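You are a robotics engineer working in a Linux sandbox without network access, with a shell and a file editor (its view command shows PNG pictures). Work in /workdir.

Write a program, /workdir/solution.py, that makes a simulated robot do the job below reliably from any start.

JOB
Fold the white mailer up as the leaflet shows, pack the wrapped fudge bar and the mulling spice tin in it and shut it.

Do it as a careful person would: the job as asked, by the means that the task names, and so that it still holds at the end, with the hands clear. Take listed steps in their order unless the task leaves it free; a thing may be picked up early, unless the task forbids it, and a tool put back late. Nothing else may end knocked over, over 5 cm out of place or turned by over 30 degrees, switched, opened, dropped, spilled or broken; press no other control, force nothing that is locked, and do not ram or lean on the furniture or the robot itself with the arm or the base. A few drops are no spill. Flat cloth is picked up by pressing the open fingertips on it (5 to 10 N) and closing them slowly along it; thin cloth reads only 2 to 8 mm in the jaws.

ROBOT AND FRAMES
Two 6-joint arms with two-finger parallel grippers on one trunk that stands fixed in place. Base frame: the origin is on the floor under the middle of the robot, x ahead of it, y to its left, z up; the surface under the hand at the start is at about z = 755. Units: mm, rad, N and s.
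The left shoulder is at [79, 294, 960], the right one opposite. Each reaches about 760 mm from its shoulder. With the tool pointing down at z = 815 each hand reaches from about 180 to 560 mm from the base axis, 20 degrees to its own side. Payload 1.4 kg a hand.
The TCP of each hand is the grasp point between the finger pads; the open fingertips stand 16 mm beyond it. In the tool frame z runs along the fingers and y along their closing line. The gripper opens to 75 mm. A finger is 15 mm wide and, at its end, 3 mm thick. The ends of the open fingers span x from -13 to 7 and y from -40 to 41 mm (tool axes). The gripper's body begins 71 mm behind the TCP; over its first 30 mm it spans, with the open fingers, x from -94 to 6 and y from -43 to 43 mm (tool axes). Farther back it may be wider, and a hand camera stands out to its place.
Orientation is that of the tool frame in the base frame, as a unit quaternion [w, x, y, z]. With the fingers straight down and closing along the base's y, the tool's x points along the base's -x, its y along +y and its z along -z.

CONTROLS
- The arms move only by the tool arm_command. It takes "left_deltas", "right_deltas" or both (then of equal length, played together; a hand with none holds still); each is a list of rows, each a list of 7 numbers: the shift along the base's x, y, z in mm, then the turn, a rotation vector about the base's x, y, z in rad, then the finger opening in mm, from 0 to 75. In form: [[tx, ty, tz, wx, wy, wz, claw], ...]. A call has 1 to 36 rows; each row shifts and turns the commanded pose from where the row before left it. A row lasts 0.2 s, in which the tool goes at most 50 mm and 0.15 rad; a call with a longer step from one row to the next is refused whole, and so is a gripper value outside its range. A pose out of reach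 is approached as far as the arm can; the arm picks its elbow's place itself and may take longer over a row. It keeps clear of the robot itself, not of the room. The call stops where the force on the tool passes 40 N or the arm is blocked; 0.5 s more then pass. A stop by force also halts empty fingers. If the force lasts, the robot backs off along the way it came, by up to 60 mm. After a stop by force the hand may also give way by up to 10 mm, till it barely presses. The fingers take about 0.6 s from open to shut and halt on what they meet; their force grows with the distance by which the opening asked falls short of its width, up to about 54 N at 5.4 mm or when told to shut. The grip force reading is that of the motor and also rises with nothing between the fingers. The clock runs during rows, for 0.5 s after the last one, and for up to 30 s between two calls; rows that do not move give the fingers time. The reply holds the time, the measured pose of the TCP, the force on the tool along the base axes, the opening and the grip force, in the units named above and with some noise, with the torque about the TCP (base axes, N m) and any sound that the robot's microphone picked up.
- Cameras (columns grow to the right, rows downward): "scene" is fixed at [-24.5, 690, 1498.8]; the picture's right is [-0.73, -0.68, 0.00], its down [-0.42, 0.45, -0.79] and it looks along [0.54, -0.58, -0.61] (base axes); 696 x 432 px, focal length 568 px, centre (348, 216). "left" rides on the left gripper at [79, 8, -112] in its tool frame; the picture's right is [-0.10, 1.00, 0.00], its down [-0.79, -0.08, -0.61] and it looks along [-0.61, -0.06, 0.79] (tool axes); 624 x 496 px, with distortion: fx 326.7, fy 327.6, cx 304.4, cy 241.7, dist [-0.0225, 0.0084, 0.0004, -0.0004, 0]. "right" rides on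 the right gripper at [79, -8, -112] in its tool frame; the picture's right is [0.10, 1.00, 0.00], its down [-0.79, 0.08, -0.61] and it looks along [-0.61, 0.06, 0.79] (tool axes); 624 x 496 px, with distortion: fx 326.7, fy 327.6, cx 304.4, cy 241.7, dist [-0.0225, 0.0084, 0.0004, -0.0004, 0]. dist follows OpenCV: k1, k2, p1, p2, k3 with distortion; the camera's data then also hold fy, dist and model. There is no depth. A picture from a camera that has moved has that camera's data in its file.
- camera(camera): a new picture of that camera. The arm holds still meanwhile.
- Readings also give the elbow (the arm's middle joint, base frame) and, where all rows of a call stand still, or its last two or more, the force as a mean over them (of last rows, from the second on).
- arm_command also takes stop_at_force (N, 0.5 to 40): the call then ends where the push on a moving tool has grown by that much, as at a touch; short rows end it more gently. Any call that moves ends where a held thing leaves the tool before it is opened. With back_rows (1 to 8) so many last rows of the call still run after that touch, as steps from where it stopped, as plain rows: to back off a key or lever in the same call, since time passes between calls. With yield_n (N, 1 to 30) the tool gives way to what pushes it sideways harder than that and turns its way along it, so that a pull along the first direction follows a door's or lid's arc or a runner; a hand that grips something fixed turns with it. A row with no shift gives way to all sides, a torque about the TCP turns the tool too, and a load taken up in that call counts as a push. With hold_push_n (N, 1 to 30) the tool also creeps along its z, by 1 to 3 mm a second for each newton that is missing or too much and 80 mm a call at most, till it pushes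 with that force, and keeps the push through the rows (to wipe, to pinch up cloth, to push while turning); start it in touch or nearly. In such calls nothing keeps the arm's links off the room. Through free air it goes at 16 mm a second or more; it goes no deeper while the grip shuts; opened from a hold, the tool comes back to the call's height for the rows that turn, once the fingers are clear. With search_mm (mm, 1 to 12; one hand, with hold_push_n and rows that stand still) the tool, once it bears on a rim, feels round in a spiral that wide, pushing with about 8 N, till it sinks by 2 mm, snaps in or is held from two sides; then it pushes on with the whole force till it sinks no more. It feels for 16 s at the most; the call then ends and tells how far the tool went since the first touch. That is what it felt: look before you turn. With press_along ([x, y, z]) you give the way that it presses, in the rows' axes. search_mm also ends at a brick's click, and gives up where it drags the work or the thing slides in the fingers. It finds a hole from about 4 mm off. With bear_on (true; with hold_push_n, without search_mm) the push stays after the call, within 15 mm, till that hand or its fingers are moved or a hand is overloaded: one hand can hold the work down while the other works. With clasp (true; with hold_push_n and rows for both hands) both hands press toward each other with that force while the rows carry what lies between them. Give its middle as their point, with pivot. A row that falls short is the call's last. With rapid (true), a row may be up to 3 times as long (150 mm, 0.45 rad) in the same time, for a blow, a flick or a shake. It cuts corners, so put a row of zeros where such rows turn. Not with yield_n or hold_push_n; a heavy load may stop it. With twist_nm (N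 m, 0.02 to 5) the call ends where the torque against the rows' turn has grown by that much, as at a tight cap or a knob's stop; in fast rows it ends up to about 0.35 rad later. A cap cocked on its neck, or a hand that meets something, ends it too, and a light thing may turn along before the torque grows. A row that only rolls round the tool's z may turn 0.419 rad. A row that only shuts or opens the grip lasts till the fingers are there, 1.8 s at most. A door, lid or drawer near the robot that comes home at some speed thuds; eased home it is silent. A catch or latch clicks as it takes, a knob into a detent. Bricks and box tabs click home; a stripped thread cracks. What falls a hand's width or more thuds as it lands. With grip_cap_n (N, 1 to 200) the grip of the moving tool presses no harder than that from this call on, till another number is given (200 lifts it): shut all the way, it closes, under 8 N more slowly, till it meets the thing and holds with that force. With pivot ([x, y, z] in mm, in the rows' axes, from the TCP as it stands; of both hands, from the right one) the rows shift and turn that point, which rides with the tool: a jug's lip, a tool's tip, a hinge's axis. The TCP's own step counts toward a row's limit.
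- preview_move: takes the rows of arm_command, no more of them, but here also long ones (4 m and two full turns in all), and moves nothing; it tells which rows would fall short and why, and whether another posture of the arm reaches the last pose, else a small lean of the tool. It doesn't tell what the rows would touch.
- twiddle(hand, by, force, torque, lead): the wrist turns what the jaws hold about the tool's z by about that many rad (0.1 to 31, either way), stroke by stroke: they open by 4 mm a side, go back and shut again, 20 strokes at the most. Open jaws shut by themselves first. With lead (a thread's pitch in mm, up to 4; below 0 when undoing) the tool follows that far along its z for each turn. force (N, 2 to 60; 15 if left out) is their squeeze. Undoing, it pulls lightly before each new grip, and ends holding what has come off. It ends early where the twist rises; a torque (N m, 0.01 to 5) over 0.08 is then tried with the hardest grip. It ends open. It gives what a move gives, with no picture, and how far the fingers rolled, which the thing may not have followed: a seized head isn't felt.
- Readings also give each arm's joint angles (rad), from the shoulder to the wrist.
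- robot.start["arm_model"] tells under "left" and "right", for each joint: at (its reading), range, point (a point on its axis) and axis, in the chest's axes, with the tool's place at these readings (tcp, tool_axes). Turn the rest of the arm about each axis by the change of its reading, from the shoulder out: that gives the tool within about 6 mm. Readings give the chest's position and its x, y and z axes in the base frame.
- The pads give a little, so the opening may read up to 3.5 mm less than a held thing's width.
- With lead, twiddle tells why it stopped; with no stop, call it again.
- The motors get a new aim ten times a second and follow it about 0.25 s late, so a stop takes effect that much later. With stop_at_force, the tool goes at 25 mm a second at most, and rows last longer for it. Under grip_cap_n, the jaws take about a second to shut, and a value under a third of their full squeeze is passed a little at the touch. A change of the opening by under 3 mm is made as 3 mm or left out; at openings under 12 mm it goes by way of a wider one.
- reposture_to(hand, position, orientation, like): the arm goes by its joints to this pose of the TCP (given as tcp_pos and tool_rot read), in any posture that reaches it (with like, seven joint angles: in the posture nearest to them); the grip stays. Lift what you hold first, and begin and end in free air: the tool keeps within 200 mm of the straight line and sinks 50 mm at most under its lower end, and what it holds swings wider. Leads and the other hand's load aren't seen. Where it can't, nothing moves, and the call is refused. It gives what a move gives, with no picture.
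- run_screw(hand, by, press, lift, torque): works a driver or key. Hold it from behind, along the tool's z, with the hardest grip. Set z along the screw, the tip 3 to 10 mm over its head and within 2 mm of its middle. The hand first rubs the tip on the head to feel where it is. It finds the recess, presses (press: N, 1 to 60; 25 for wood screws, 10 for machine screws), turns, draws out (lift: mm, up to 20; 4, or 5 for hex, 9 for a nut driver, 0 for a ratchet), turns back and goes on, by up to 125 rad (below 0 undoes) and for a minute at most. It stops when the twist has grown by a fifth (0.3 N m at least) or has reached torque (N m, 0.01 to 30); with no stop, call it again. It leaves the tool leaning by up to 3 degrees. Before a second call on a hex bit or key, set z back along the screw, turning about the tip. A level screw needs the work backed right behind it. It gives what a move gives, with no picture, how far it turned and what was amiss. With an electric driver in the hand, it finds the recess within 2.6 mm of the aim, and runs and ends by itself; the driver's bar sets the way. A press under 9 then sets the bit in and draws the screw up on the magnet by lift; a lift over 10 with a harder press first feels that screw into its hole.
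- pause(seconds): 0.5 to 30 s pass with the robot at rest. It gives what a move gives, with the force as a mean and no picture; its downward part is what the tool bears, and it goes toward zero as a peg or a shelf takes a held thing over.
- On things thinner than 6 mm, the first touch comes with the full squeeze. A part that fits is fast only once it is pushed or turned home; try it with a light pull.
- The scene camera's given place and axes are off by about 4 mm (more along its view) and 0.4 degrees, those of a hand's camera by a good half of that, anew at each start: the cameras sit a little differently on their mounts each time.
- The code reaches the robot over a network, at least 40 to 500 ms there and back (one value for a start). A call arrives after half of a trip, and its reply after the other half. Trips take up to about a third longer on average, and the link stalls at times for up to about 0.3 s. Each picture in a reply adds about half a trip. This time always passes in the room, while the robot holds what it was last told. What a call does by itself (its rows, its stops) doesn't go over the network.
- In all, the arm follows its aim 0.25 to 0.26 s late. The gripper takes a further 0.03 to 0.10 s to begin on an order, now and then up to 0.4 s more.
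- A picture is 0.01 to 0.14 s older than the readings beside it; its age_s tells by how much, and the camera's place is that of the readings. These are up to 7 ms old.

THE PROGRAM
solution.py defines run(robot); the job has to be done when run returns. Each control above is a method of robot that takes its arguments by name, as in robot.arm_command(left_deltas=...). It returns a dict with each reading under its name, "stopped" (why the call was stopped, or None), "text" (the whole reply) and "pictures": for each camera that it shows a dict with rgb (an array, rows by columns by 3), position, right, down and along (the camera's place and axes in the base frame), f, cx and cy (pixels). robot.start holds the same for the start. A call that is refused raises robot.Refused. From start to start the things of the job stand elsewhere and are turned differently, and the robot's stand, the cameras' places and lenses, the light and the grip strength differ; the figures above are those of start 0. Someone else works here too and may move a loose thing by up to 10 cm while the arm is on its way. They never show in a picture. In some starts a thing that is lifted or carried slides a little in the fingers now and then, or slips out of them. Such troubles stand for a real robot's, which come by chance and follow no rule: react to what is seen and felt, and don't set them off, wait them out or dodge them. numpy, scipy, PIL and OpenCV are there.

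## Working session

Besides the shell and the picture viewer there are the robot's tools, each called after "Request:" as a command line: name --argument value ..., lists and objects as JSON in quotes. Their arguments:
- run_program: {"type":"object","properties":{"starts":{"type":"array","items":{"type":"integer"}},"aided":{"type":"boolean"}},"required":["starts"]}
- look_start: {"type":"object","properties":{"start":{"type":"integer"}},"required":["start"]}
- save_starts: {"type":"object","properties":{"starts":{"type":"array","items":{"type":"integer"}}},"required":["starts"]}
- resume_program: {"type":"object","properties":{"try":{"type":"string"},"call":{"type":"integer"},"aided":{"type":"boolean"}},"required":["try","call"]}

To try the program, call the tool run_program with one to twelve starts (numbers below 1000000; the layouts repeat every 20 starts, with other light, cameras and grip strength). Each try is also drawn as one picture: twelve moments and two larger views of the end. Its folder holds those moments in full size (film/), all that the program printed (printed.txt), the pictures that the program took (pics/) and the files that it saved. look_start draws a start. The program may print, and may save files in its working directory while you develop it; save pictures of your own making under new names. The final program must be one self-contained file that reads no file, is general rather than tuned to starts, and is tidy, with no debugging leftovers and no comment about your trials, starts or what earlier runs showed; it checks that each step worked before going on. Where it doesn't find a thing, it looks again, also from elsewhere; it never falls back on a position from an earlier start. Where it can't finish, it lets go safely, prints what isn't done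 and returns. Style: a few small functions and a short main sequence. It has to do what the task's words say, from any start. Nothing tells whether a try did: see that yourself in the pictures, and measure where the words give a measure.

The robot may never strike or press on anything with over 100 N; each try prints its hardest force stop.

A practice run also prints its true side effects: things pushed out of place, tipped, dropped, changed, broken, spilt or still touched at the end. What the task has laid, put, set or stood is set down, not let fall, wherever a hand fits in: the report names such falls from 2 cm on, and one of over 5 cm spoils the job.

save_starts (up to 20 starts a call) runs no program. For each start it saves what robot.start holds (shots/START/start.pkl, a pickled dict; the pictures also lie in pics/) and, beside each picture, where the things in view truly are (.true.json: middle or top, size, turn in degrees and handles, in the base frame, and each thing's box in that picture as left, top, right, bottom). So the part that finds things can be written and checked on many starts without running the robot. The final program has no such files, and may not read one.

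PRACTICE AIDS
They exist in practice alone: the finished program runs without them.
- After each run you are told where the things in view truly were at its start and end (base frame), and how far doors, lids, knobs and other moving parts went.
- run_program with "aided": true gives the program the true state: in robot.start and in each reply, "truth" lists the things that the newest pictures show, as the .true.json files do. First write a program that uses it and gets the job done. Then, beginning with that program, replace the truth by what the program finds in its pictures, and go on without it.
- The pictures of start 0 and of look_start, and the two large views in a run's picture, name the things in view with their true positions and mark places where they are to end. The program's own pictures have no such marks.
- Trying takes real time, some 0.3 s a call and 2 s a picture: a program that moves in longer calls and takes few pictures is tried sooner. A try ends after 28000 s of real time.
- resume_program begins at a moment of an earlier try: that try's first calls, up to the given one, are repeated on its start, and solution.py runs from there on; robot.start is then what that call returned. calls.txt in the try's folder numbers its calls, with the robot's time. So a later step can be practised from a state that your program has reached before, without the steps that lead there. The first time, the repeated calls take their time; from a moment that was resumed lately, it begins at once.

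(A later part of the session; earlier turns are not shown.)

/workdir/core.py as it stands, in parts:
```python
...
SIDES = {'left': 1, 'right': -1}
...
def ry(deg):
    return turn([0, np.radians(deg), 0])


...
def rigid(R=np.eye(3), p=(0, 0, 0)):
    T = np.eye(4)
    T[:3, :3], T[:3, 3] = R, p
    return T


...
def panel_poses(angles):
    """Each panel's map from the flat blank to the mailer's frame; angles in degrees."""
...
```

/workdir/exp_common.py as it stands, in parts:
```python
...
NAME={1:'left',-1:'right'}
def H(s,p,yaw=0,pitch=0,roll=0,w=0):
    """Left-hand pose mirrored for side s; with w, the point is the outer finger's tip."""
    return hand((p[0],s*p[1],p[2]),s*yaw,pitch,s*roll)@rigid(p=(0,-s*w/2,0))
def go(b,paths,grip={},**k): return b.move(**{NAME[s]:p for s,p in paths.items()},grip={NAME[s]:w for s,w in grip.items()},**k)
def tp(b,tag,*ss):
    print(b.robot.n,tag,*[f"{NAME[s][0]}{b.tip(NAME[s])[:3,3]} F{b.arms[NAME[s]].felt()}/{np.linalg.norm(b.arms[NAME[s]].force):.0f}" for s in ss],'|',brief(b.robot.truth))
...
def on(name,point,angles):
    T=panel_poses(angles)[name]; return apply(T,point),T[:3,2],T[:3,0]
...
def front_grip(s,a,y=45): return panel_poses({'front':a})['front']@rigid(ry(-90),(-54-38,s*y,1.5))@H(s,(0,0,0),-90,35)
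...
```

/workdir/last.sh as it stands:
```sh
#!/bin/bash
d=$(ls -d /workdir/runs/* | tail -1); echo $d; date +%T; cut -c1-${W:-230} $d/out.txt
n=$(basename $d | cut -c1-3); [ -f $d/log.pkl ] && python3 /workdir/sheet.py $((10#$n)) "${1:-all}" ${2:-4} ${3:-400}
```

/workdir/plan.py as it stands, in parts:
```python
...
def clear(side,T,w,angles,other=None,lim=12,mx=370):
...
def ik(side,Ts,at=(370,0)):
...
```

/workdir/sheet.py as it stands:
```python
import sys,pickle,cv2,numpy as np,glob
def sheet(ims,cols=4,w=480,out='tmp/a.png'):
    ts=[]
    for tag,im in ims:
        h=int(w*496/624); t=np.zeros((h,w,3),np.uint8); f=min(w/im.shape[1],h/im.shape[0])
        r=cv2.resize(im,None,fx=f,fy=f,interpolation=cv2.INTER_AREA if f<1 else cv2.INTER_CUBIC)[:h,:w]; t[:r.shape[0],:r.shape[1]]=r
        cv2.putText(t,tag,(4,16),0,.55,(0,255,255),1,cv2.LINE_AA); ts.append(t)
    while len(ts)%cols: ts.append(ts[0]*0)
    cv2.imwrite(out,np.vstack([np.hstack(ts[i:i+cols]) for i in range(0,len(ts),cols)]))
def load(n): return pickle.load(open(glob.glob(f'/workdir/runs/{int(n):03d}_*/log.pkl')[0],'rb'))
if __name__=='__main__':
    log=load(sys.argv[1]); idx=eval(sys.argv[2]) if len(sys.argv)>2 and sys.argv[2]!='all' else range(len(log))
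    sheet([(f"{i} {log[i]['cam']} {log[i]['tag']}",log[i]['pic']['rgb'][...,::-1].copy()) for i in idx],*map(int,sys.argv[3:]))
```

Request:
resume_program --try "043_start1" --call 187 --aided true

```text
start 1: the program ran to its end; ended at 441 s after 18 calls; force stops 0; side effects: gift box front is still touched; picture: runs/045_start1/film.png
truly, at the start (base frame, mm): white mailer middle [325.0, 80.0, 756.0], turned -90.0 degrees; wrapped fudge bar middle [493.0, 380.0, 764.0], turned 13.0 degrees; white mailer inside top [329.0, 80.0, 758.0], turned -90.0 degrees; mulling spice tin middle [490.0, -304.0, 764.0], turned -168.0 degrees; white mailer left inner wall middle [325.0, 266.0, 756.0], turned to 0.0 degrees (shut 90.0, open 0.0); white mailer left wall top middle [325.0, 233.0, 756.0], turned to 0.0 degrees (shut 90.0, open 0.0); white mailer right inner wall middle [325.0, -106.0, 756.0], turned to 0.0 degrees (shut 90.0, open 0.0); white mailer left front ear middle [242.0, 189.0, 756.0], turned to -0.0 degrees (shut 90.0, open 0.0); white mailer left outer wall middle [325.0, 199.0, 756.0], turned to -0.0 degrees (shut 90.0, open 0.0); white mailer right wall top middle [325.0, -73.0, 756.0], turned to 0.0 degrees (shut 90.0, open 0.0); white mailer left back ear middle [408.0, 189.0, 756.0], turned to 0.0 degrees (shut 90.0, open 0.0); white mailer right outer wall middle [325.0, -39.0, 756.0], turned to -0.0 degrees (shut 90.0, open 0.0)
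truly, at the end (base frame, mm): white mailer middle [386.0, 2.0, 756.0], turned -86.0 degrees; wrapped fudge bar middle [493.0, 380.0, 764.0], turned 13.0 degrees; mulling spice tin middle [490.0, -304.0, 764.0], turned -168.0 degrees; white mailer left outer wall middle [380.0, 91.0, 787.0], turned to 89.6 degrees (shut 90.0, open 0.0); white mailer left inner wall middle [380.0, 83.0, 789.0], turned to 98.5 degrees (shut 90.0, open 0.0); white mailer left front ear middle [350.0, 85.0, 785.0], turned to 89.5 degrees (shut 90.0, open 0.0); white mailer left wall top middle [380.0, 87.0, 818.0], turned to 80.7 degrees (shut 90.0, open 0.0); white mailer left back ear middle [411.0, 89.0, 786.0], turned to 89.5 degrees (shut 90.0, open 0.0); white mailer right front ear middle [361.0, -82.0, 785.0], turned to 97.0 degrees (shut 90.0, open 0.0); white mailer front wall middle [332.0, -1.0, 787.0], turned to 91.2 degrees (shut 90.0, open 0.0); white mailer right back ear middle [422.0, -79.0, 786.0], turned to 93.9 degrees (shut 90.0, open 0.0); white mailer back wall middle [440.0, 6.0, 787.0], turned to 88.0 degrees (shut 90.0, open 0.0); white mailer left lid wing middle [438.0, 105.0, 870.0], turned to 0.0 degrees (shut 90.0, open 0.0); white mailer right outer wall middle [393.0, -117.0, 757.0], turned to 0.8 degrees (shut 90.0, open 0.0); white mailer lid middle [444.0, 6.0, 870.0], turned to -0.9 degrees (shut 90.0, open 0.0); white mailer right wall top middle [396.0, -150.0, 757.0], turned to 0.2 degrees (shut 90.0, open 0.0)
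truly, parts that move: white mailer left inner wall turns from 90 (shut) to 0 (open) degrees: 0 at the start, -0.1 to 110.3 on the way, 98.5 at the end; white mailer left wall top turns from 90 (shut) to 0 (open) degrees: 0 at the start, 0 to 81.6 on the way, 80.7 at the end; white mailer right inner wall turns from 90 (shut) to 0 (open) degrees: 0 at the start, 0 to 0 on the way, 0 at the end; white mailer left front ear turns from 90 (shut) to 0 (open) degrees: -0 at the start, -0 to 97.4 on the way, 89.5 at the end; white mailer left outer wall turns from 90 (shut) to 0 (open) degrees: -0 at the start, -0 to 90.4 on the way, 89.6 at the end; white mailer right wall top turns from 90 (shut) to 0 (open) degrees: 0 at the start, -0.3 to 0.2 on the way, 0.2 at the end; white mailer left back ear turns from 90 (shut) to 0 (open) degrees: 0 at the start, 0 to 91.9 on the way, 89.5 at the end; white mailer right outer wall turns from 90 (shut) to 0 (open) degrees: -0 at the start, -0 to 8.5 on the way, 0.8 at the end
```

```bash
cd /workdir && ./last.sh all 3 500
```

```text
/workdir/runs/045_start1
21:53:11
192 under l[  0.4 201.9  22.2] F[-0.3  0.7  0.6]/3 r[-55.3 -43.4  43.2] F[-0.  -0.1 -9.6]/12 | M385,2,1 y4 t0 back=84 front=92 LBE=90 LFE=97 LI=6 LO=12 LT=7 lid=-1 RBE=94 RFE=97 RO=1
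193 240 [ 0.  80.4 29.7] l[ 0.1 75.6 32.9] F[ 0.9  1.1 -2.3]/3 | M385,2,0 y4 t0 back=85 front=91 LBE=92 LFE=97 LI=62 LO=89 LT=76 lid=-1 RBE=94 RFE=97 RO=1
MARK u240 call 193 t 424.4
194 16 w16.3 2.1 l[ 0.8 84.7 31.4] F[-1.   0.2  2.1]/2 | M385,2,0 y4 t0 back=85 front=91 LBE=89 LFE=90 LI=95 LO=89 LT=74 lid=-1 RBE=94 RFE=97 RO=1
195 12 w12.9 7.9 l[ 0.6 84.7 31. ] F[ 1.8 -0.8 -3.7]/6 | M385,2,0 y4 t0 back=85 front=91 LBE=90 LFE=90 LI=102 LO=90 LT=71 lid=-1 RBE=94 RFE=97 RO=1
196 cap3 w8.8 6.5 l[ 0.5 85.9 30.7] F[ 1.6 -1.  -3.6]/6 | M386,2,0 y4 t0 back=85 front=91 LBE=90 LFE=90 LI=110 LO=90 LT=70 lid=-1 RBE=94 RFE=97 RO=1
  TEXT 197 heard: click, click 
197 down6 w9.4 4.9 l[-0.9 86.4 22. ] F[ 0.9 -0.5 -7.9]/7 | M386,2,0 y4 t0 back=88 front=91 LBE=90 LFE=90 LI=100 LO=90 LT=80 lid=-1 RBE=94 RFE=97 RO=1
198 cap10 w9.3 9.3 l[ 0.8 86.5 23.7] F[-1.3 -0.1  1.8]/2 | M386,2,0 y4 t0 back=88 front=91 LBE=90 LFE=90 LI=100 LO=90 LT=80 lid=-1 RBE=94 RFE=97 RO=1
199 down18 w9.4 10.5 l[-6.6 86.7 11.9] F[ -1.3   0.7 -14. ]/14 | M386,2,0 y4 t0 back=88 front=91 LBE=90 LFE=90 LI=99 LO=90 LT=82 lid=-1 RBE=94 RFE=97 RO=1
202 cap50 w8.5 51.9 l[-1.2 87.1 15.7] F[-1.3  0.2  2.8]/4 | M386,2,1 y4 t0 back=88 front=91 LBE=90 LFE=90 LI=99 LO=90 LT=82 lid=-1 RBE=94 RFE=97 RO=1
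203 14 w13.5 0.1 l[-1.1 87.  15.8] F[-1.2  0.2  2.7]/1 | M386,2,0 y4 t0 back=88 front=91 LBE=90 LFE=90 LI=98 LO=90 LT=81 lid=-1 RBE=94 RFE=97 RO=1
204 24 w23.5 0.0 l[-0.9 86.9 16. ] F[-1.2  0.1  2.6]/2 | M386,2,0 y4 t0 back=88 front=91 LBE=90 LFE=90 LI=98 LO=90 LT=81 lid=-1 RBE=94 RFE=97 RO=1
MARK end call 205 t 440.6
```

```bash
cd /workdir && cat >> exp_common.py <<'EOF'
def seat(b,s):
    h=NAME[s]
    def T(z,y=85.3): return H(s,(0,y,z),0,30)
    go(b,{s:[T(36,83),T(36,84.5),T(35)]},{s:[30,22,15]})
    go(b,{s:[T(35)]*3},{s:0},grip_cap_n=4); tp(b,f'squeezed {b.arms[h].width}',s)
    go(b,{s:[(T(22),(0,0,-8))]},step=2); tp(b,'dragged',s)
    go(b,{s:[T(24)]*4+[T(100)]},{s:[0,30]},grip_cap_n=200); tp(b,'off',s)
def leave_front(b,s):
    T=front_grip(s,91); go(b,{s:[T]*5+[T@rigid(p=(0,0,-70)),H(s,(-40,190,120),-90,22)]},{s:[0,30]})
def flap_pose(s,a,lid=0,pitch=68):
    return panel_poses({'back':90,'lid':lid,'flap':a})['flap']@rigid(ry(90),(252,s*52,1.5))@H(s,(0,0,0),-90,pitch)
def wing_pt(s,a,rest=0,gap=0):
    name=f'{NAME[s]} wing'; lid=np.interp(a-rest,[0,25,50,90],[0,8,10,0]); A={'back':89,'lid':lid,name:a}
    p,n,u=on(name,(115+52,s*(77.3+39),-gap-np.interp(a,[40,90],[4,0])),A)
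    w=np.interp(a,[35,65],[0,1])*(58+np.interp(a,[120,150],[8,0])-p[0])
    return rigid(H(s,(0,0,0),-90,70,np.interp(a,[20,70],[-8,0]))[:3,:3],p)@rigid(p=(0,s*w/2,0)),n*np.interp(a-rest,[0,30,110,140],[0,2,2.5,0]),w,A
def ridge(lid,flap,rf=36,rl=36,s=1,pitch=30):
    A={'back':89,'lid':lid,'flap':flap}; f=on('flap',(220+rf,0,0),A)[0]; l=on('lid',(220-rl,0,0),A)[0]; d=l-f
    return H(s,(f+l)/2,-90,pitch,np.degrees(np.arctan2(d[2],d[0]))),np.linalg.norm(d),A
EOF
cat > tmp/t.py <<'EOF'
import sys; sys.path.insert(0,'/workdir')
from exp_common import *
from plan import *
A={'front':90,'back':89,**{f'{h} {e}':90 for h in SIDES for e in('front ear','back ear','outer','top','inner')}}
O=('right',front_grip(-1,91),3)
for mx in(385,350):
  print(mx)
  for a in(0,30,60,90,115):
    T=flap_pose(1,a); print('flap',a,T[:3,3],clear('left',T,3,{**A,'flap':a},O,mx=mx),'|',clear(*O,{**A,'flap':a}),ik('left',[flap_pose(1,x) for x in np.linspace(0,a,4)],(mx,0))[-1])
  for a in(0,30,60,90,120,158):
    T,f,w,S=wing_pt(1,a); print('wing',a,T[:3,3],round(w),clear('left',T,w,{**A,**S,'flap':67},O,mx=mx),ik('left',[T],(mx,0)))
  for l,f in((0,67),(25,67),(50,67),(55,90),(56,112),(66,106)):
    T,w,S=ridge(l,f); print('ridge',l,f,T[:3,3],T[:3,2],round(w),clear('left',T,w,{**A,**S,'left wing':92,'right wing':92},mx=mx),ik('left',[T],(mx,0)))
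EOF
python3 tmp/t.py | cut -c1-220
```

```text
385
flap 0 [ 54.   52.  199.5] tip+1/flap:-4 | tip+1/front:-1 q[ 15  20 101  27  26 -55]
flap 30 [ 38.   52.  195.2] tip+1/flap:-3 tip+1/other body:56 | tip+1/front:-1 q[ 18   6 130 -10  34 -62]
flap 60 [ 26.3  52.  183.5] tip+1/flap:-2 | tip+1/front:-1 q[ 21   7 151 -52  42 -74]
flap 90 [ 22.   52.  167.5] tip+1/flap:-1 | tip+1/front:-1 body/flap:6 q[  23   36  157 -103   45  -90] LIMIT J4 -15
flap 115 [ 25.  52. 154.] body/front:10 tip-1/flap:-1 body/left front ear:12 body/left outer:8 body/left top:11 | tip+1/front:-1 body/flap:12 q[ 23  31 157 -96  45 -88] LIMIT J4 -8 MISS 99
wing 0 [ 61.5 116.3 114.4] 0 tip-1/left wing:0 ['q[  4  36  96  43  20 -77]']
wing 30 [ 33.8 113.8 112.2] 0 tip+1/left wing:2 ['q[  5  30 107  35  20 -75]']
wing 60 [ 37.7 100.2 110. ] 40 tip-1/left wing:2 ['q[  7  28 112  22  21 -69]']
wing 90 [ 41.5  78.8 115.2] 49 tip+1/lid:8 tip-1/left wing:-0 ['q[ 11  26 114  13  23 -61]']
wing 120 [ 43.7  59.1 115.1] 45 fin+1/lid:8 fin+1/flap:8 tip-1/left wing:0 ['q[ 13  27 114   6  24 -55]']
wing 158 [ 49.   41.7 114.8] 18 fin+1/lid:-0 fin-1/flap:-7 tip-1/left wing:0 ['q[ 16  28 113   2  25 -51]']
ridge 0 67 [ 41.2   0.  157.5] [-0.7 -0.5 -0.5] 62 tip+1/lid:-1 tip-1/flap:-1 ['q[ -2  38  74  83  63 -31] LIMIT J4 5 MISS 99']
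ridge 25 67 [  2.4   0.  142.7] [-0.5 -0.5 -0.7] 62 tip+1/lid:-1 tip-1/flap:-1 ['q[ 31  69  20 103  48 -55] LIMIT J4 -15']
ridge 50 67 [-26.6   0.  112.9] [-0.1 -0.5 -0.9] 62 tip+1/lid:-1 tip-1/flap:-1 ['q[ 38  29  91  46  62 -46]']
ridge 55 90 [-26.1   0.  100.1] [ 0.1 -0.5 -0.9] 53 tip+1/lid:-1 tip-1/flap:-0 ['q[ 43  20 110  24  74 -45]']
ridge 56 112 [-20.6   0.   95.6] [ 0.3 -0.5 -0.8] 43 tip+1/lid:-1 tip-1/flap:-0 ['q[ 47  16 120   9  83 -47]']
ridge 66 106 [-27.    0.   82.3] [ 0.4 -0.5 -0.8] 46 tip-1/front:10 tip+1/lid:-1 tip-1/flap:-0 ['q[ 50  15 128  -3  89 -47]']
350
flap 0 [ 54.   52.  199.5] tip+1/flap:-4 | tip+1/front:-1 q[ 16  13 111  22  27 -53]
flap 30 [ 38.   52.  195.2] tip+1/flap:-3 tip+1/other body:56 | tip+1/front:-1 q[ 20  -2 137 -13  36 -60]
flap 60 [ 26.3  52.  183.5] tip+1/flap:-2 | tip+1/front:-1 q[ 24   1 158 -54  45 -73]
flap 90 [ 22.   52.  167.5] tip+1/flap:-1 | tip+1/front:-1 body/flap:6 q[ 26  26 165 -97  48 -86] LIMIT J4 -9 MISS 99
flap 115 [ 25.  52. 154.] body/front:10 tip-1/flap:-1 body/left front ear:12 body/left outer:8 body/left top:11 | tip+1/front:-1 body/flap:12 q[  26   31  164 -103   48  -88] LIMIT J4 -15 MISS 99
wing 0 [ 61.5 116.3 114.4] 0 tip-1/left wing:0 ['q[  5  30 107  38  20 -76]']
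wing 30 [ 33.8 113.8 112.2] 0 tip+1/left wing:2 ['q[  6  24 118  30  20 -74]']
wing 60 [ 37.7 100.2 110. ] 40 tip-1/left wing:2 ['q[  8  21 122  16  21 -67]']
wing 90 [ 41.5  78.8 115.2] 49 tip+1/lid:8 tip-1/left wing:-0 ['q[ 12  20 124   7  23 -59]']
wing 120 [ 43.7  59.1 115.1] 45 fin+1/lid:8 fin+1/flap:8 tip-1/left wing:0 ['q[ 15  21 124   0  25 -52]']
wing 158 [ 49.   41.7 114.8] 18 fin+1/lid:-0 fin-1/flap:-7 tip-1/left wing:0 ['q[ 17  22 123  -5  26 -48]']
ridge 0 67 [ 41.2   0.  157.5] [-0.7 -0.5 -0.5] 62 tip+1/lid:-1 tip-1/flap:-1 ['q[ 14  55  52 100  49 -44] LIMIT J4 -12 MISS 99']
ridge 25 67 [  2.4   0.  142.7] [-0.5 -0.5 -0.7] 62 tip+1/lid:-1 tip-1/flap:-1 ['q[ 33  51  54  85  48 -52] LIMIT J4 3']
ridge 50 67 [-26.6   0.  112.9] [-0.1 -0.5 -0.9] 62 tip+1/lid:-1 tip-1/flap:-1 ['q[ 41  23 100  41  63 -43]']
ridge 55 90 [-26.1   0.  100.1] [ 0.1 -0.5 -0.9] 53 tip+1/lid:-1 tip-1/flap:-0 ['q[ 47  15 116  21  76 -42]']
ridge 56 112 [-20.6   0.   95.6] [ 0.3 -0.5 -0.8] 43 tip+1/lid:-1 tip-1/flap:-0 ['q[ 51  11 126   7  86 -43]']
ridge 66 106 [-27.    0.   82.3] [ 0.4 -0.5 -0.8] 46 tip-1/front:10 tip+1/lid:-1 tip-1/flap:-0 ['q[ 55  11 134  -5  93 -44]']
```

```bash
cd /workdir; ls; wc -l core.py dev.py exp_common.py plan.py; cat core.py
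```

```text
__pycache__
chk.py
core.py
dev.py
exp_common.py
last.sh
pics
plan.py
runs
sheet.py
shots
solution.py
start0
tmp
vis.py
  498 core.py
   61 dev.py
  281 exp_common.py
   51 plan.py
  891 total
import copy
import re

import cv2
import numpy as np
from scipy.ndimage import map_coordinates
from scipy.optimize import least_squares
from scipy.spatial.transform import Rotation

SIDES = {'left': 1, 'right': -1}
TABLE = 755.0
CARD = 3.0


# ---------------------------------------------------------------- geometry

def vec(*a):
    return np.array(a, float)


def unit(v):
    return v / np.linalg.norm(v, axis=-1, keepdims=True)


def turn(v):
    return cv2.Rodrigues(np.asarray(v, float))[0]


def turn_of(R):
    return Rotation.from_matrix(R).as_rotvec()


def rx(deg):
    return turn([np.radians(deg), 0, 0])


def ry(deg):
    return turn([0, np.radians(deg), 0])


def rz(deg):
    return turn([0, 0, np.radians(deg)])


def rigid(R=np.eye(3), p=(0, 0, 0)):
    T = np.eye(4)
    T[:3, :3], T[:3, 3] = R, p
    return T


def apply(T, P):
    return np.asarray(P, float) @ T[:3, :3].T + T[:3, 3]


def inv(T):
    return rigid(T[:3, :3].T, -T[:3, :3].T @ T[:3, 3])


def blend(A, B, f):
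    R = turn(f * turn_of(B[:3, :3] @ A[:3, :3].T)) @ A[:3, :3]
    return rigid(R, A[:3, 3] + f * (B[:3, 3] - A[:3, 3]))


DOWN = np.diag([-1.0, 1.0, -1.0])


# ---------------------------------------------------------------- the robot

JOINTS = [0, 1, 3, 4, 5, 6]
MOUNT = {'left': rigid(turn(np.radians([-28.45, -31.35, 91.77])), (79.5, 7.9, -112.2)),
         'right': rigid(turn(np.radians([-30.58, -27.70, 81.11])), (79.3, -7.6, -111.5))}
JOINT_STIFFNESS = vec(80, 80, 80, 10, 10, 10)
JOINT_LAG = np.radians([[-0.17, -0.5, -0.7, -0.18, -0.35, -0.25], [0.17, 0.75, 0.18, 0.48, 0.3, 0.25]])
TIP = vec(6, 0, 15)
FINGER_EDGE = vec((8.3, 15.2, -35.8), (8.1, 6.3, -13.9), (8.0, 1.4, 15.0), (8.5, 0, 15.3), (-4.9, 0, 12.3),
                  (-26.3, 0, -12))
FINGER_PARTS = [vec((8.5, 0, 15.3), (8, 1.4, 15), (-5, 0, 12.3), (8, 6.3, -14), (8, 0, -14), (-28, 0, -14),
                    (-28, 5, -14)),
                vec((8, 6.3, -14), (8, 0, -14), (-28, 0, -14), (8, 26, -64), (8, 0, -64), (-75, 0, -64),
                    (-75, 26, -64))]
HAND_BODY = vec(*[(x, y, z) for x in (-94, 10) for y in (-48, 48) for z in (-60, -125)])


class Arm:
    """One arm: its kinematics, the errors of its readings and the pose it was last told."""

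    def __init__(self, side, start):
        model = start['arm_model'][side]
        chest = vec(*start['chest position'])
        self.side, self.sign = side, SIDES[side]
        self.home = np.array(model['at'])[JOINTS]
        self.limits = np.array(model['range'])[JOINTS]
        self.points = np.array(model['point'])[JOINTS] + chest
        self.axes = unit(np.array(model['axis'])[JOINTS])
        self.rest = rigid(Rotation.from_matrix(np.array(model['tool_axes']).T).as_matrix(), model['tcp'] + chest)
        self.offsets, self.shift = np.zeros(6), np.zeros(3)
        self.mount = MOUNT[side].copy()
        self.lag = JOINT_LAG.copy()
        self.read(start)
        self.grip = self.width
        self.restart()
        self.unsure = False

    def read(self, reply):
        w, *xyz = reply[self.side + '_tool_rot']
        self.reading = rigid(Rotation.from_quat([*xyz, w]).as_matrix(), reply[self.side + '_tcp_pos'])
        self.q = self.solve(self.reading, np.array(reply[self.side + '_joint angles'])[JOINTS])
        self.width = reply[self.side + '_width']
        self.force = np.array(reply[self.side + '_wrist_force'])

    def restart(self):
        """After a stop, the robot takes the measured pose as its command."""
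        self.told, self.aim, self.push = self.reading, self.pose(), np.zeros((2, 3))
        self.wanted, self.loaded, self.rising = self.q, self.q, np.zeros(6, int)
        self.unsure = True

    def chain(self, q):
        T, points, axes = np.eye(4), [], []
        for point, axis, angle in zip(self.points, self.axes, q - self.home):
            points.append(apply(T, point))
            axes.append(T[:3, :3] @ axis)
            R = turn(axis * angle)
            T = T @ rigid(R, point - R @ point)
        return T @ self.rest, np.array(points), np.array(axes)

    def solve(self, goal, q):
        weight = vec(1, 1, 1, 200, 200, 200)
        for _ in range(40):
            T, points, axes = self.chain(q)
            miss = weight * np.r_[goal[:3, 3] - T[:3, 3], turn_of(goal[:3, :3] @ T[:3, :3].T)]
            if np.abs(miss).max() < 0.03:
                return q
            J = weight[:, None] * np.vstack([np.cross(axes, T[:3, 3] - points).T, axes.T])
            step = np.linalg.solve(J.T @ J + 30 * np.eye(6), J.T @ miss)
            q = np.clip(q + step * min(1, 0.3 / np.abs(step).max()), *(self.limits + [-0.3, 0.3]).T)
        raise Stuck(f'the {self.side} hand cannot reach {goal[:3, 3].round()}')

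    def true(self, q):
        """Where the tool really is at these joint readings."""
        return rigid(p=self.shift) @ self.chain(q + self.offsets)[0]

    def pose(self):
        return self.true(self.q) @ rigid(p=TIP)

    def joints_for(self, pose, q):
        return self.solve(rigid(p=-self.shift) @ pose @ rigid(p=-TIP), q + self.offsets) - self.offsets

    def row(self, pose, push, grip):
        """The next row: it leads the soft joints by their friction and by what the push bends them."""
        self.aim, self.push, self.grip = pose, push, grip
        self.wanted = self.joints_for(pose, self.wanted)
        T, points, axes = self.chain(self.wanted)
        torques = np.cross(axes, apply(T, TIP) - points) @ push[0] + axes @ push[1]
        loaded = self.wanted + torques / 1000 / JOINT_STIFFNESS
        self.rising = np.where(np.abs(loaded - self.loaded) > 4e-4, loaded > self.loaded, self.rising)
        self.loaded = loaded
        q = np.clip(loaded + self.lag[self.rising, range(6)], *(self.limits + [0.02, -0.02]).T)
        T, before = self.chain(q)[0], self.told
        shift, spin = T[:3, 3] - before[:3, 3], turn_of(T[:3, :3] @ before[:3, :3].T)
        shift, spin = shift / max(1, np.linalg.norm(shift) / 49), spin / max(1, np.linalg.norm(spin) / 0.148)
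        self.told = rigid(turn(spin) @ before[:3, :3], before[:3, 3] + shift)
        return [*shift.tolist(), *spin.tolist(), float(grip)]

    def felt(self):
        """The force that the fingertips exert, from how far the joints trail."""
        T, points, axes = self.chain(self.q)
        bend = np.cross(axes, apply(T, TIP) - points) / 1000 / JOINT_STIFFNESS[:, None]
        return np.linalg.lstsq(bend, self.loaded - self.q, rcond=None)[0]

    def learn_lag(self):
        if self.unsure:
            wanted, self.unsure = self.chain(self.wanted)[0], False
            self.told = rigid(self.reading[:3, :3] @ wanted[:3, :3].T @ self.told[:3, :3],
                              self.told[:3, 3] + (self.reading - wanted)[:3, 3])
            return
        miss = np.clip(self.wanted - self.q, -0.01, 0.01)
        self.lag[self.rising, range(6)] += 0.8 * miss
        self.rising = np.where(np.abs(miss) > 1e-3, miss > 0, self.rising)


class Stuck(Exception):
    pass


# ---------------------------------------------------------------- pictures

class View:
    """One picture with its lens and the pose of its camera."""

    def __init__(self, picture):
        self.rgb = picture['rgb']
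        axes = np.column_stack([picture['right'], picture['down'], picture['along']])
        self.given = rigid(Rotation.from_matrix(axes).as_matrix(), picture['position'])
        self.pose = self.given
        self.focal = vec(picture['f'], picture.get('fy', picture['f']))
        self.centre = vec(picture['cx'], picture['cy'])
        self.dist = np.array(picture.get('dist', np.zeros(5)), float)
        self.white = cv2.GaussianBlur(self.rgb.min(-1).astype('f4'), (0, 0), 0.7)
        self.hidden = np.zeros(self.white.shape, 'u1')

    def project(self, P, pose=None):
        Q = apply(inv(self.pose if pose is None else pose), P)
        xy = Q[..., :2] / np.maximum(Q[..., 2:], 5)
        r = np.minimum((xy ** 2).sum(-1, keepdims=True), 2)
        return self.centre + self.focal * xy * (1 + r * (self.dist[0] + r * self.dist[1]))

    def hide(self, P, margin=5):
        if apply(inv(self.pose), P)[:, 2].max() > 5:
            hull = cv2.convexHull(np.clip(self.project(P), -5000, 5000).astype('i4'))
            cv2.fillConvexPoly(self.hidden, hull, 1)
            cv2.polylines(self.hidden, [hull], True, 1, 2 * margin)

    def find_edges(self, P, outward, along, reach, pose=None, image=None):
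        """For points on model edges: the nearest bright-to-dark step, its normal and its strength."""
        uv = self.project(P, pose)
        t = unit(self.project(P + 0.1 * along, pose) - uv + 1e-9)
        n = np.stack([t[:, 1], -t[:, 0]], 1)
        n *= np.sign(np.sum(n * (self.project(P + 0.1 * outward, pose) - uv), 1))[:, None]
        s = np.arange(-reach - 1, reach + 1.1, 0.5)
        at = (uv[:, None] + n[:, None] * s[:, None]).T[::-1].transpose(0, 2, 1)
        line = map_coordinates(self.white if image is None else image, at, order=1, mode='nearest')
        free = map_coordinates(self.hidden, at, order=0, cval=1) == 0
        drop, s = (line[:, :-2] - line[:, 2:]) * free[:, 1:-1], s[1:-1]
        k = np.clip(np.argmax(drop * (1 - 0.5 * np.abs(s) / (reach + 1)), 1), 1, len(s) - 2)
        a, b, c = (drop[np.arange(len(P)), k + d] for d in (-1, 0, 1))
        found = s[k] + 0.5 * np.clip(0.5 * (a - c) / np.minimum(a - 2 * b + c, -1e-6), -1, 1)
        return uv + n * found[:, None], n, b * free[:, len(s) // 2 + 1]


def along_lines(points, spacing):
    """Points at even spacing on a polyline, with its direction there."""
    P, T = [], []
    for a, b in zip(points[:-1], points[1:]):
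        n = max(1, int(np.linalg.norm(b - a) / spacing))
        P += [a + f * (b - a) for f in (np.arange(n) + 0.5) / n]
        T += [unit(b - a)] * n
    return np.array(P), np.array(T)


def hand_parts(tool, width):
    fingers = [part * (1, s, 1) + (0, s * width / 2, 0) for s in (1, -1) for part in FINGER_PARTS]
    return [apply(tool, part) for part in fingers + [HAND_BODY]]


def fit_mount(view, arm):
    """The shift of a hand's camera on its mount, from the outline of the open fingers."""
    lines = [along_lines(FINGER_EDGE * (1, s, 1) + (0, s * arm.width / 2, 0), 1.5) for s in (1, -1)]
    P = np.vstack([p for p, _ in lines])
    T = np.vstack([lines[0][1], -lines[1][1]])
    base = MOUNT[arm.side]
    outward = np.cross(T, P - base[:3, 3])
    dark = -cv2.GaussianBlur(view.rgb.max(-1).astype('f4'), (0, 0), 0.6)
    x = np.zeros(3)
    for reach in (14, 8, 4, 2.5):
        uv, n, strength = view.find_edges(P, -unit(outward), T, reach, rigid(p=x) @ base, dark)
        good = strength > 6

        def misses(x):
            return np.r_[np.sum((view.project(P, rigid(p=x) @ base) - uv) * n, 1)[good], x * 0.05]
        x = least_squares(misses, x, loss='cauchy', f_scale=reach / 5).x
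    return x, good.mean(), np.median(np.abs(misses(x)))


# ---------------------------------------------------------------- the mailer

def mirrored(half):
    return half + [(x, -y) for x, y in half[::-1]]


def mailer_panels():
    """name: (parent, point on the crease, axis of the fold, outline of the free edges), flat on the table."""
    ear = [(57.3, 87), (57.3, 133), (60.5, 137), (98, 137), (113, 112), (114, 87)]
    wing = [(118, 79), (121, 92), (127, 101), (137, 111), (150, 122), (162, 131), (196, 131), (215, 79)]
    front = [(-54, 86.5), (-116, 86.5), (-116, 10.5), (-108.5, 7.5), (-105.5, 0.1)]
    flap = [(220, 74), (257, 74), (265, 72.5), (271, 68), (275.5, 62), (277, 54)]
    panels = {'base': (None, (0, 0), (1, 0, 0), mirrored([(-54, 88), (54, 88)])),
              'front': ('base', (-54, 0), (0, 1, 0), mirrored(front)),
              'back': ('base', (54, 0), (0, -1, 0), mirrored([(54, 86.5), (115, 86.5)])),
              'lid': ('back', (115, 0), (0, -1, 0), mirrored([(115, 78), (220, 78)])),
              'flap': ('lid', (220, 0), (0, -1, 0), mirrored(flap))}
    for side, s in SIDES.items():
        for name, parent, crease, outline in (
                ('front ear', 'front', 85.3, [(-x, y) for x, y in ear]),
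                ('back ear', 'back', 85.3, ear),
                ('wing', 'lid', 77.3, wing),
                ('outer', 'base', 88.3, [(56, 88), (56, 150), (-56, 150), (-56, 88)]),
                ('top', side + ' outer', 149.4, [(52, 150), (52, 156), (-52, 156), (-52, 150)]),
                ('inner', side + ' top', 155.6, [(52, 156), (49.5, 218), (-49.5, 218), (-52, 156)])):
            panels[f'{side} {name}'] = (parent, (0, s * crease), (s, 0, 0), [(x, s * y) for x, y in outline])
    return panels


PANELS = mailer_panels()
SLOTS = [[(x, y), (x, y + 4.5), (x + 22.3, y + 4.5), (x + 22.3, y)] for x in (17.8, -40.1) for y in (80.5, -85)]


def cut_edges():
    """Points on the cut edges of the flat blank: their panel, place, direction and outward normal."""
    owner, P, T, N = [], [], [], []
    outlines = [(name, panel[3], 1) for name, panel in PANELS.items() if name not in ('base', 'back', 'lid')]
    for name, outline, sense in outlines + [('base', slot + slot[:1], -1) for slot in SLOTS]:
        points = np.c_[outline, np.zeros(len(outline))]
        p, t = along_lines(points, 3)
        n = np.cross(t, (0, 0, 1)) * sense * np.sign(cv2.contourArea(np.float32(outline), True))
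        free = np.ones(len(p), bool)
        for other, panel in PANELS.items():
            if other != name and (panel[0] == name or other == PANELS[name][0]) and sense > 0:
                free &= ~inside(panel[3], p + 2 * n)
        owner += [name] * free.sum()
        P, T, N = P + list(p[free]), T + list(t[free]), N + list(n[free])
    return np.array(owner), np.array(P), np.array(T), np.array(N)


def inside(outline, P):
    a = np.array(outline, float)
    b = np.roll(a, -1, 0)
    x, y = P[..., :1], P[..., 1:2]
    crossing = ((a[:, 1] > y) != (b[:, 1] > y)) & (
        x < a[:, 0] + (y - a[:, 1]) * (b[:, 0] - a[:, 0]) / (b[:, 1] - a[:, 1] + 1e-12))
    return crossing.sum(-1) % 2 == 1


EDGE_OWNER, EDGE_POINTS, EDGE_ALONG, EDGE_OUT = cut_edges()
EDGE_PANEL = np.array([list(PANELS).index(name) for name in EDGE_OWNER])


def panel_poses(angles):
    """Each panel's map from the flat blank to the mailer's frame; angles in degrees."""
    poses = {None: np.eye(4)}
    for name, (parent, crease, axis, _) in PANELS.items():
        R, pivot = turn(np.radians(angles.get(name, 0)) * vec(*axis)), vec(*crease, CARD / 2)
        poses[name] = poses[parent] @ rigid(R, pivot - R @ pivot)
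    del poses[None]
    return poses


def seen_edges(eye, angles):
    """Indices and flat places of the edge points that an eye sees, on the faces turned to it."""
    poses = panel_poses(angles)
    stack = np.array(list(poses.values()))[EDGE_PANEL]
    height = np.array([apply(inv(T), eye)[2] for T in poses.values()])[EDGE_PANEL]
    flat = EDGE_POINTS + np.outer(height > CARD / 2, (0, 0, CARD))
    P = np.einsum('nij,nj->ni', stack[:, :3, :3], flat) + stack[:, :3, 3]
    seen = np.abs(height) > 0.08 * np.linalg.norm(P - eye, axis=1)
    for name, T in poses.items():
        a, b = apply(inv(T), eye) - (0, 0, CARD / 2), apply(inv(T), P) - (0, 0, CARD / 2)
        f = a[2] / (a[2] - b[:, 2] + 1e-9)
        seen &= ~((f > 0) & (f < 0.99) & (EDGE_OWNER != name) & inside(PANELS[name][3], a + f[:, None] * (b - a)))
    return np.flatnonzero(seen), flat[seen]


def edge_points(index, flat, angles, directions=False):
    stack = np.array(list(panel_poses(angles).values()))[EDGE_PANEL[index]]
    P, N, T = (np.einsum('nij,nj->ni', stack[:, :3, :3], v) for v in (flat, EDGE_OUT[index], EDGE_ALONG[index]))
    return (P + stack[:, :3, 3], N, T) if directions else P + stack[:, :3, 3]


def fit_mailer(view, camera, angles, sigma, free={}, reaches=(16, 10, 6, 3, 2)):
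    """Fit the camera's pose in the mailer's frame, and the free creases, to the edges in a picture.

    sigma holds how far the camera may shift (mm) and turn (degrees) along and about the mailer's axes."""
    names = list(free)
    spread = np.r_[sigma, [free[name] for name in names]]
    pivot = apply(camera, (0, 0, 140))

    def state(x):
        R = turn(np.radians(x[3:6]))
        return rigid(R, pivot + x[:3] - R @ pivot) @ camera, {**angles, **{
            name: angles.get(name, 0) + d for name, d in zip(names, x[6:])}}

    x = np.zeros(len(spread))
    for reach in reaches:
        pose, now = state(x)
        index, flat = seen_edges(pose[:3, 3], now)
        P, N, T = edge_points(index, flat, now, True)
        uv, n, strength = view.find_edges(P, N, T, reach, pose)
        good = (strength > 10) & (apply(inv(pose), P)[:, 2] > 25)

        def misses(x):
            pose, now = state(x)
            return np.sum((view.project(edge_points(index[good], flat[good], now), pose) - uv[good]) * n[good], 1)
        for _ in range(3):
            r = misses(x)
            J = np.column_stack([(misses(x + d) - r) / 0.01 for d in 0.01 * np.eye(len(x))])
            weight = 0.3 / (1 + (r / max(0.6, reach / 5)) ** 2)
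            H = J.T @ (weight[:, None] * J) + np.diag(spread ** -2.0)
            x = x - np.linalg.solve(H, J.T @ (weight * r) + x / spread ** 2)
    close = np.abs(misses(x)) < 1.2
    return *state(x), close.sum(), np.sqrt(np.diag(np.linalg.inv(H)))


# ---------------------------------------------------------------- moving and looking

class Bench:
    """Both arms and the mailer. Poses given to it are those of the fingertips, in the mailer's frame."""

    def __init__(self, robot):
        self.robot = robot
        self.arms = {side: Arm(side, robot.start) for side in SIDES}
        self.mailer = rigid()
        self.angles = {}

    def tip(self, side):
        return inv(self.mailer) @ self.arms[side].pose()

    def aim(self, side):
        return inv(self.mailer) @ self.arms[side].aim

    def move(self, left=(), right=(), step=30, grip={}, **options):
        """Take the hands through their waypoints together; a waypoint is a pose, or a pose with the force to
        exert there and that force's lever."""
        paths = {side: path for side, path in (('left', left), ('right', right)) if len(path) or side in grip}
        aims = {side: [(self.arms[side].aim, self.arms[side].push, self.arms[side].grip)] for side in paths}
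        for k in range(max(1, *map(len, paths.values()))):
            legs = {}
            for side, path in paths.items():
                goal, push, width = last = aims[side][-1]
                if k < len(path):
                    point = path[k] if isinstance(path[k], tuple) else (path[k],)
                    goal, force, lever = *point, *np.zeros((3 - len(point), 3))
                    goal, push = self.mailer @ goal, np.array([force, np.cross(lever, force)]) @ self.mailer[:3, :3].T
                legs[side] = last[0], goal, last[1], push
            n = max(row_count(*leg, step) for leg in legs.values())
            for side, (A, B, a, b) in legs.items():
                width = np.take(grip.get(side, self.arms[side].grip), k, mode='clip')
                aims[side] += [(blend(A, B, f), a + f * (b - a), width) for f in np.arange(1, n + 1) / n]
        return self.send({side: part[1:] for side, part in aims.items()}, **options)

    def send(self, aims, **options):
        """Play the aims row by row. Card that gives way between the fingers ends a call early: go on from there."""
        arms = {side: copy.copy(self.arms[side]) for side in aims}
        rows = {side + '_deltas': [arms[side].row(*aim) for aim in part[:36]] for side, part in aims.items()}
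        reply = self.robot.arm_command(**rows, **options)
        for side, arm in self.arms.items():
            vars(arm).update(vars(arms.get(side, arm)))
            arm.read(reply)
        stop, done = reply['stopped'] or ('out of reach' if 'out of reach' in reply['text'] else None), 36
        if stop:
            for side in aims:
                self.arms[side].restart()
            if 'left the tool' not in stop:
                return stop
            done = min(int(re.search(r'row (\d+)', stop)[1]), max(map(len, aims.values())) - 1)
        rest = {side: part[done:] for side, part in aims.items()}
        return self.send(rest, **options) if all(rest.values()) else None

    def settle(self, *sides, within=1.0):
        """In free air, make up for what is left of the joints' friction."""
        for _ in range(3):
            off = [side for side in sides if np.linalg.norm((self.aim(side) - self.tip(side))[:3, 3]) > within]
            if not off:
                break
            for side in off:
                self.arms[side].learn_lag()
            self.move(**{side: [self.aim(side)] for side in off})

    def look(self, side):
        view = View(self.robot.camera(camera=side)['pictures'][side])
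        if side in SIDES:
            arm = self.arms[side]
            view.q = arm.solve(view.given @ inv(MOUNT[side]), arm.q)
            view.pose = arm.true(view.q) @ arm.mount
            for part in hand_parts(arm.true(view.q), arm.width):
                view.hide(part)
        for other, arm in self.arms.items():
            if other != side:
                for part in hand_parts(arm.true(arm.q), arm.width):
                    view.hide(part, 8)
        return view


def row_count(A, B, a, b, step):
    spin = np.linalg.norm(turn_of(B[:3, :3] @ A[:3, :3].T))
    return int(np.ceil(max(np.linalg.norm(B[:3, 3] - A[:3, 3]) / step, spin / 0.11, np.linalg.norm(b[0] - a[0]) / 3, 0.5)))


def hand(p, yaw=0, pitch=0, roll=0):
    """A fingertip pose. Unturned, the fingers point down and the camera looks ahead; pitch lifts the fingers
    that way, roll swings them to the left of it, and yaw turns all that about the vertical."""
    return rigid(rz(yaw) @ rx(roll) @ ry(-pitch) @ DOWN, p)


def calibrate(bench, sightings):
    """Fit the joints' offsets and the mailer's place to camera poses seen against the flat blank."""
    arms, start = bench.arms, bench.mailer

    def misses(x):
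        bench.mailer = rigid(p=(*x[12:14], 0)) @ start @ rigid(rz(x[14]))
        arms['left'].offsets, arms['right'].offsets = np.radians(x[:12]).reshape(2, 6)
        out = [x[:12] / 3, x[12:15] / 30]
        for side, view, camera in sightings:
            arm = arms[side]
            model = arm.true(view.q) @ rigid(p=TIP)
            seen = bench.mailer @ camera @ inv(arm.mount) @ rigid(p=TIP)
            out += [seen[:3, 3] - model[:3, 3], np.degrees(turn_of(seen[:3, :3] @ model[:3, :3].T)) / 0.35]
        return np.concatenate(out)
    result = least_squares(misses, np.zeros(15), loss='soft_l1', f_scale=1.5, diff_step=None)
    return misses(result.x)[15:].reshape(-1, 6)
```

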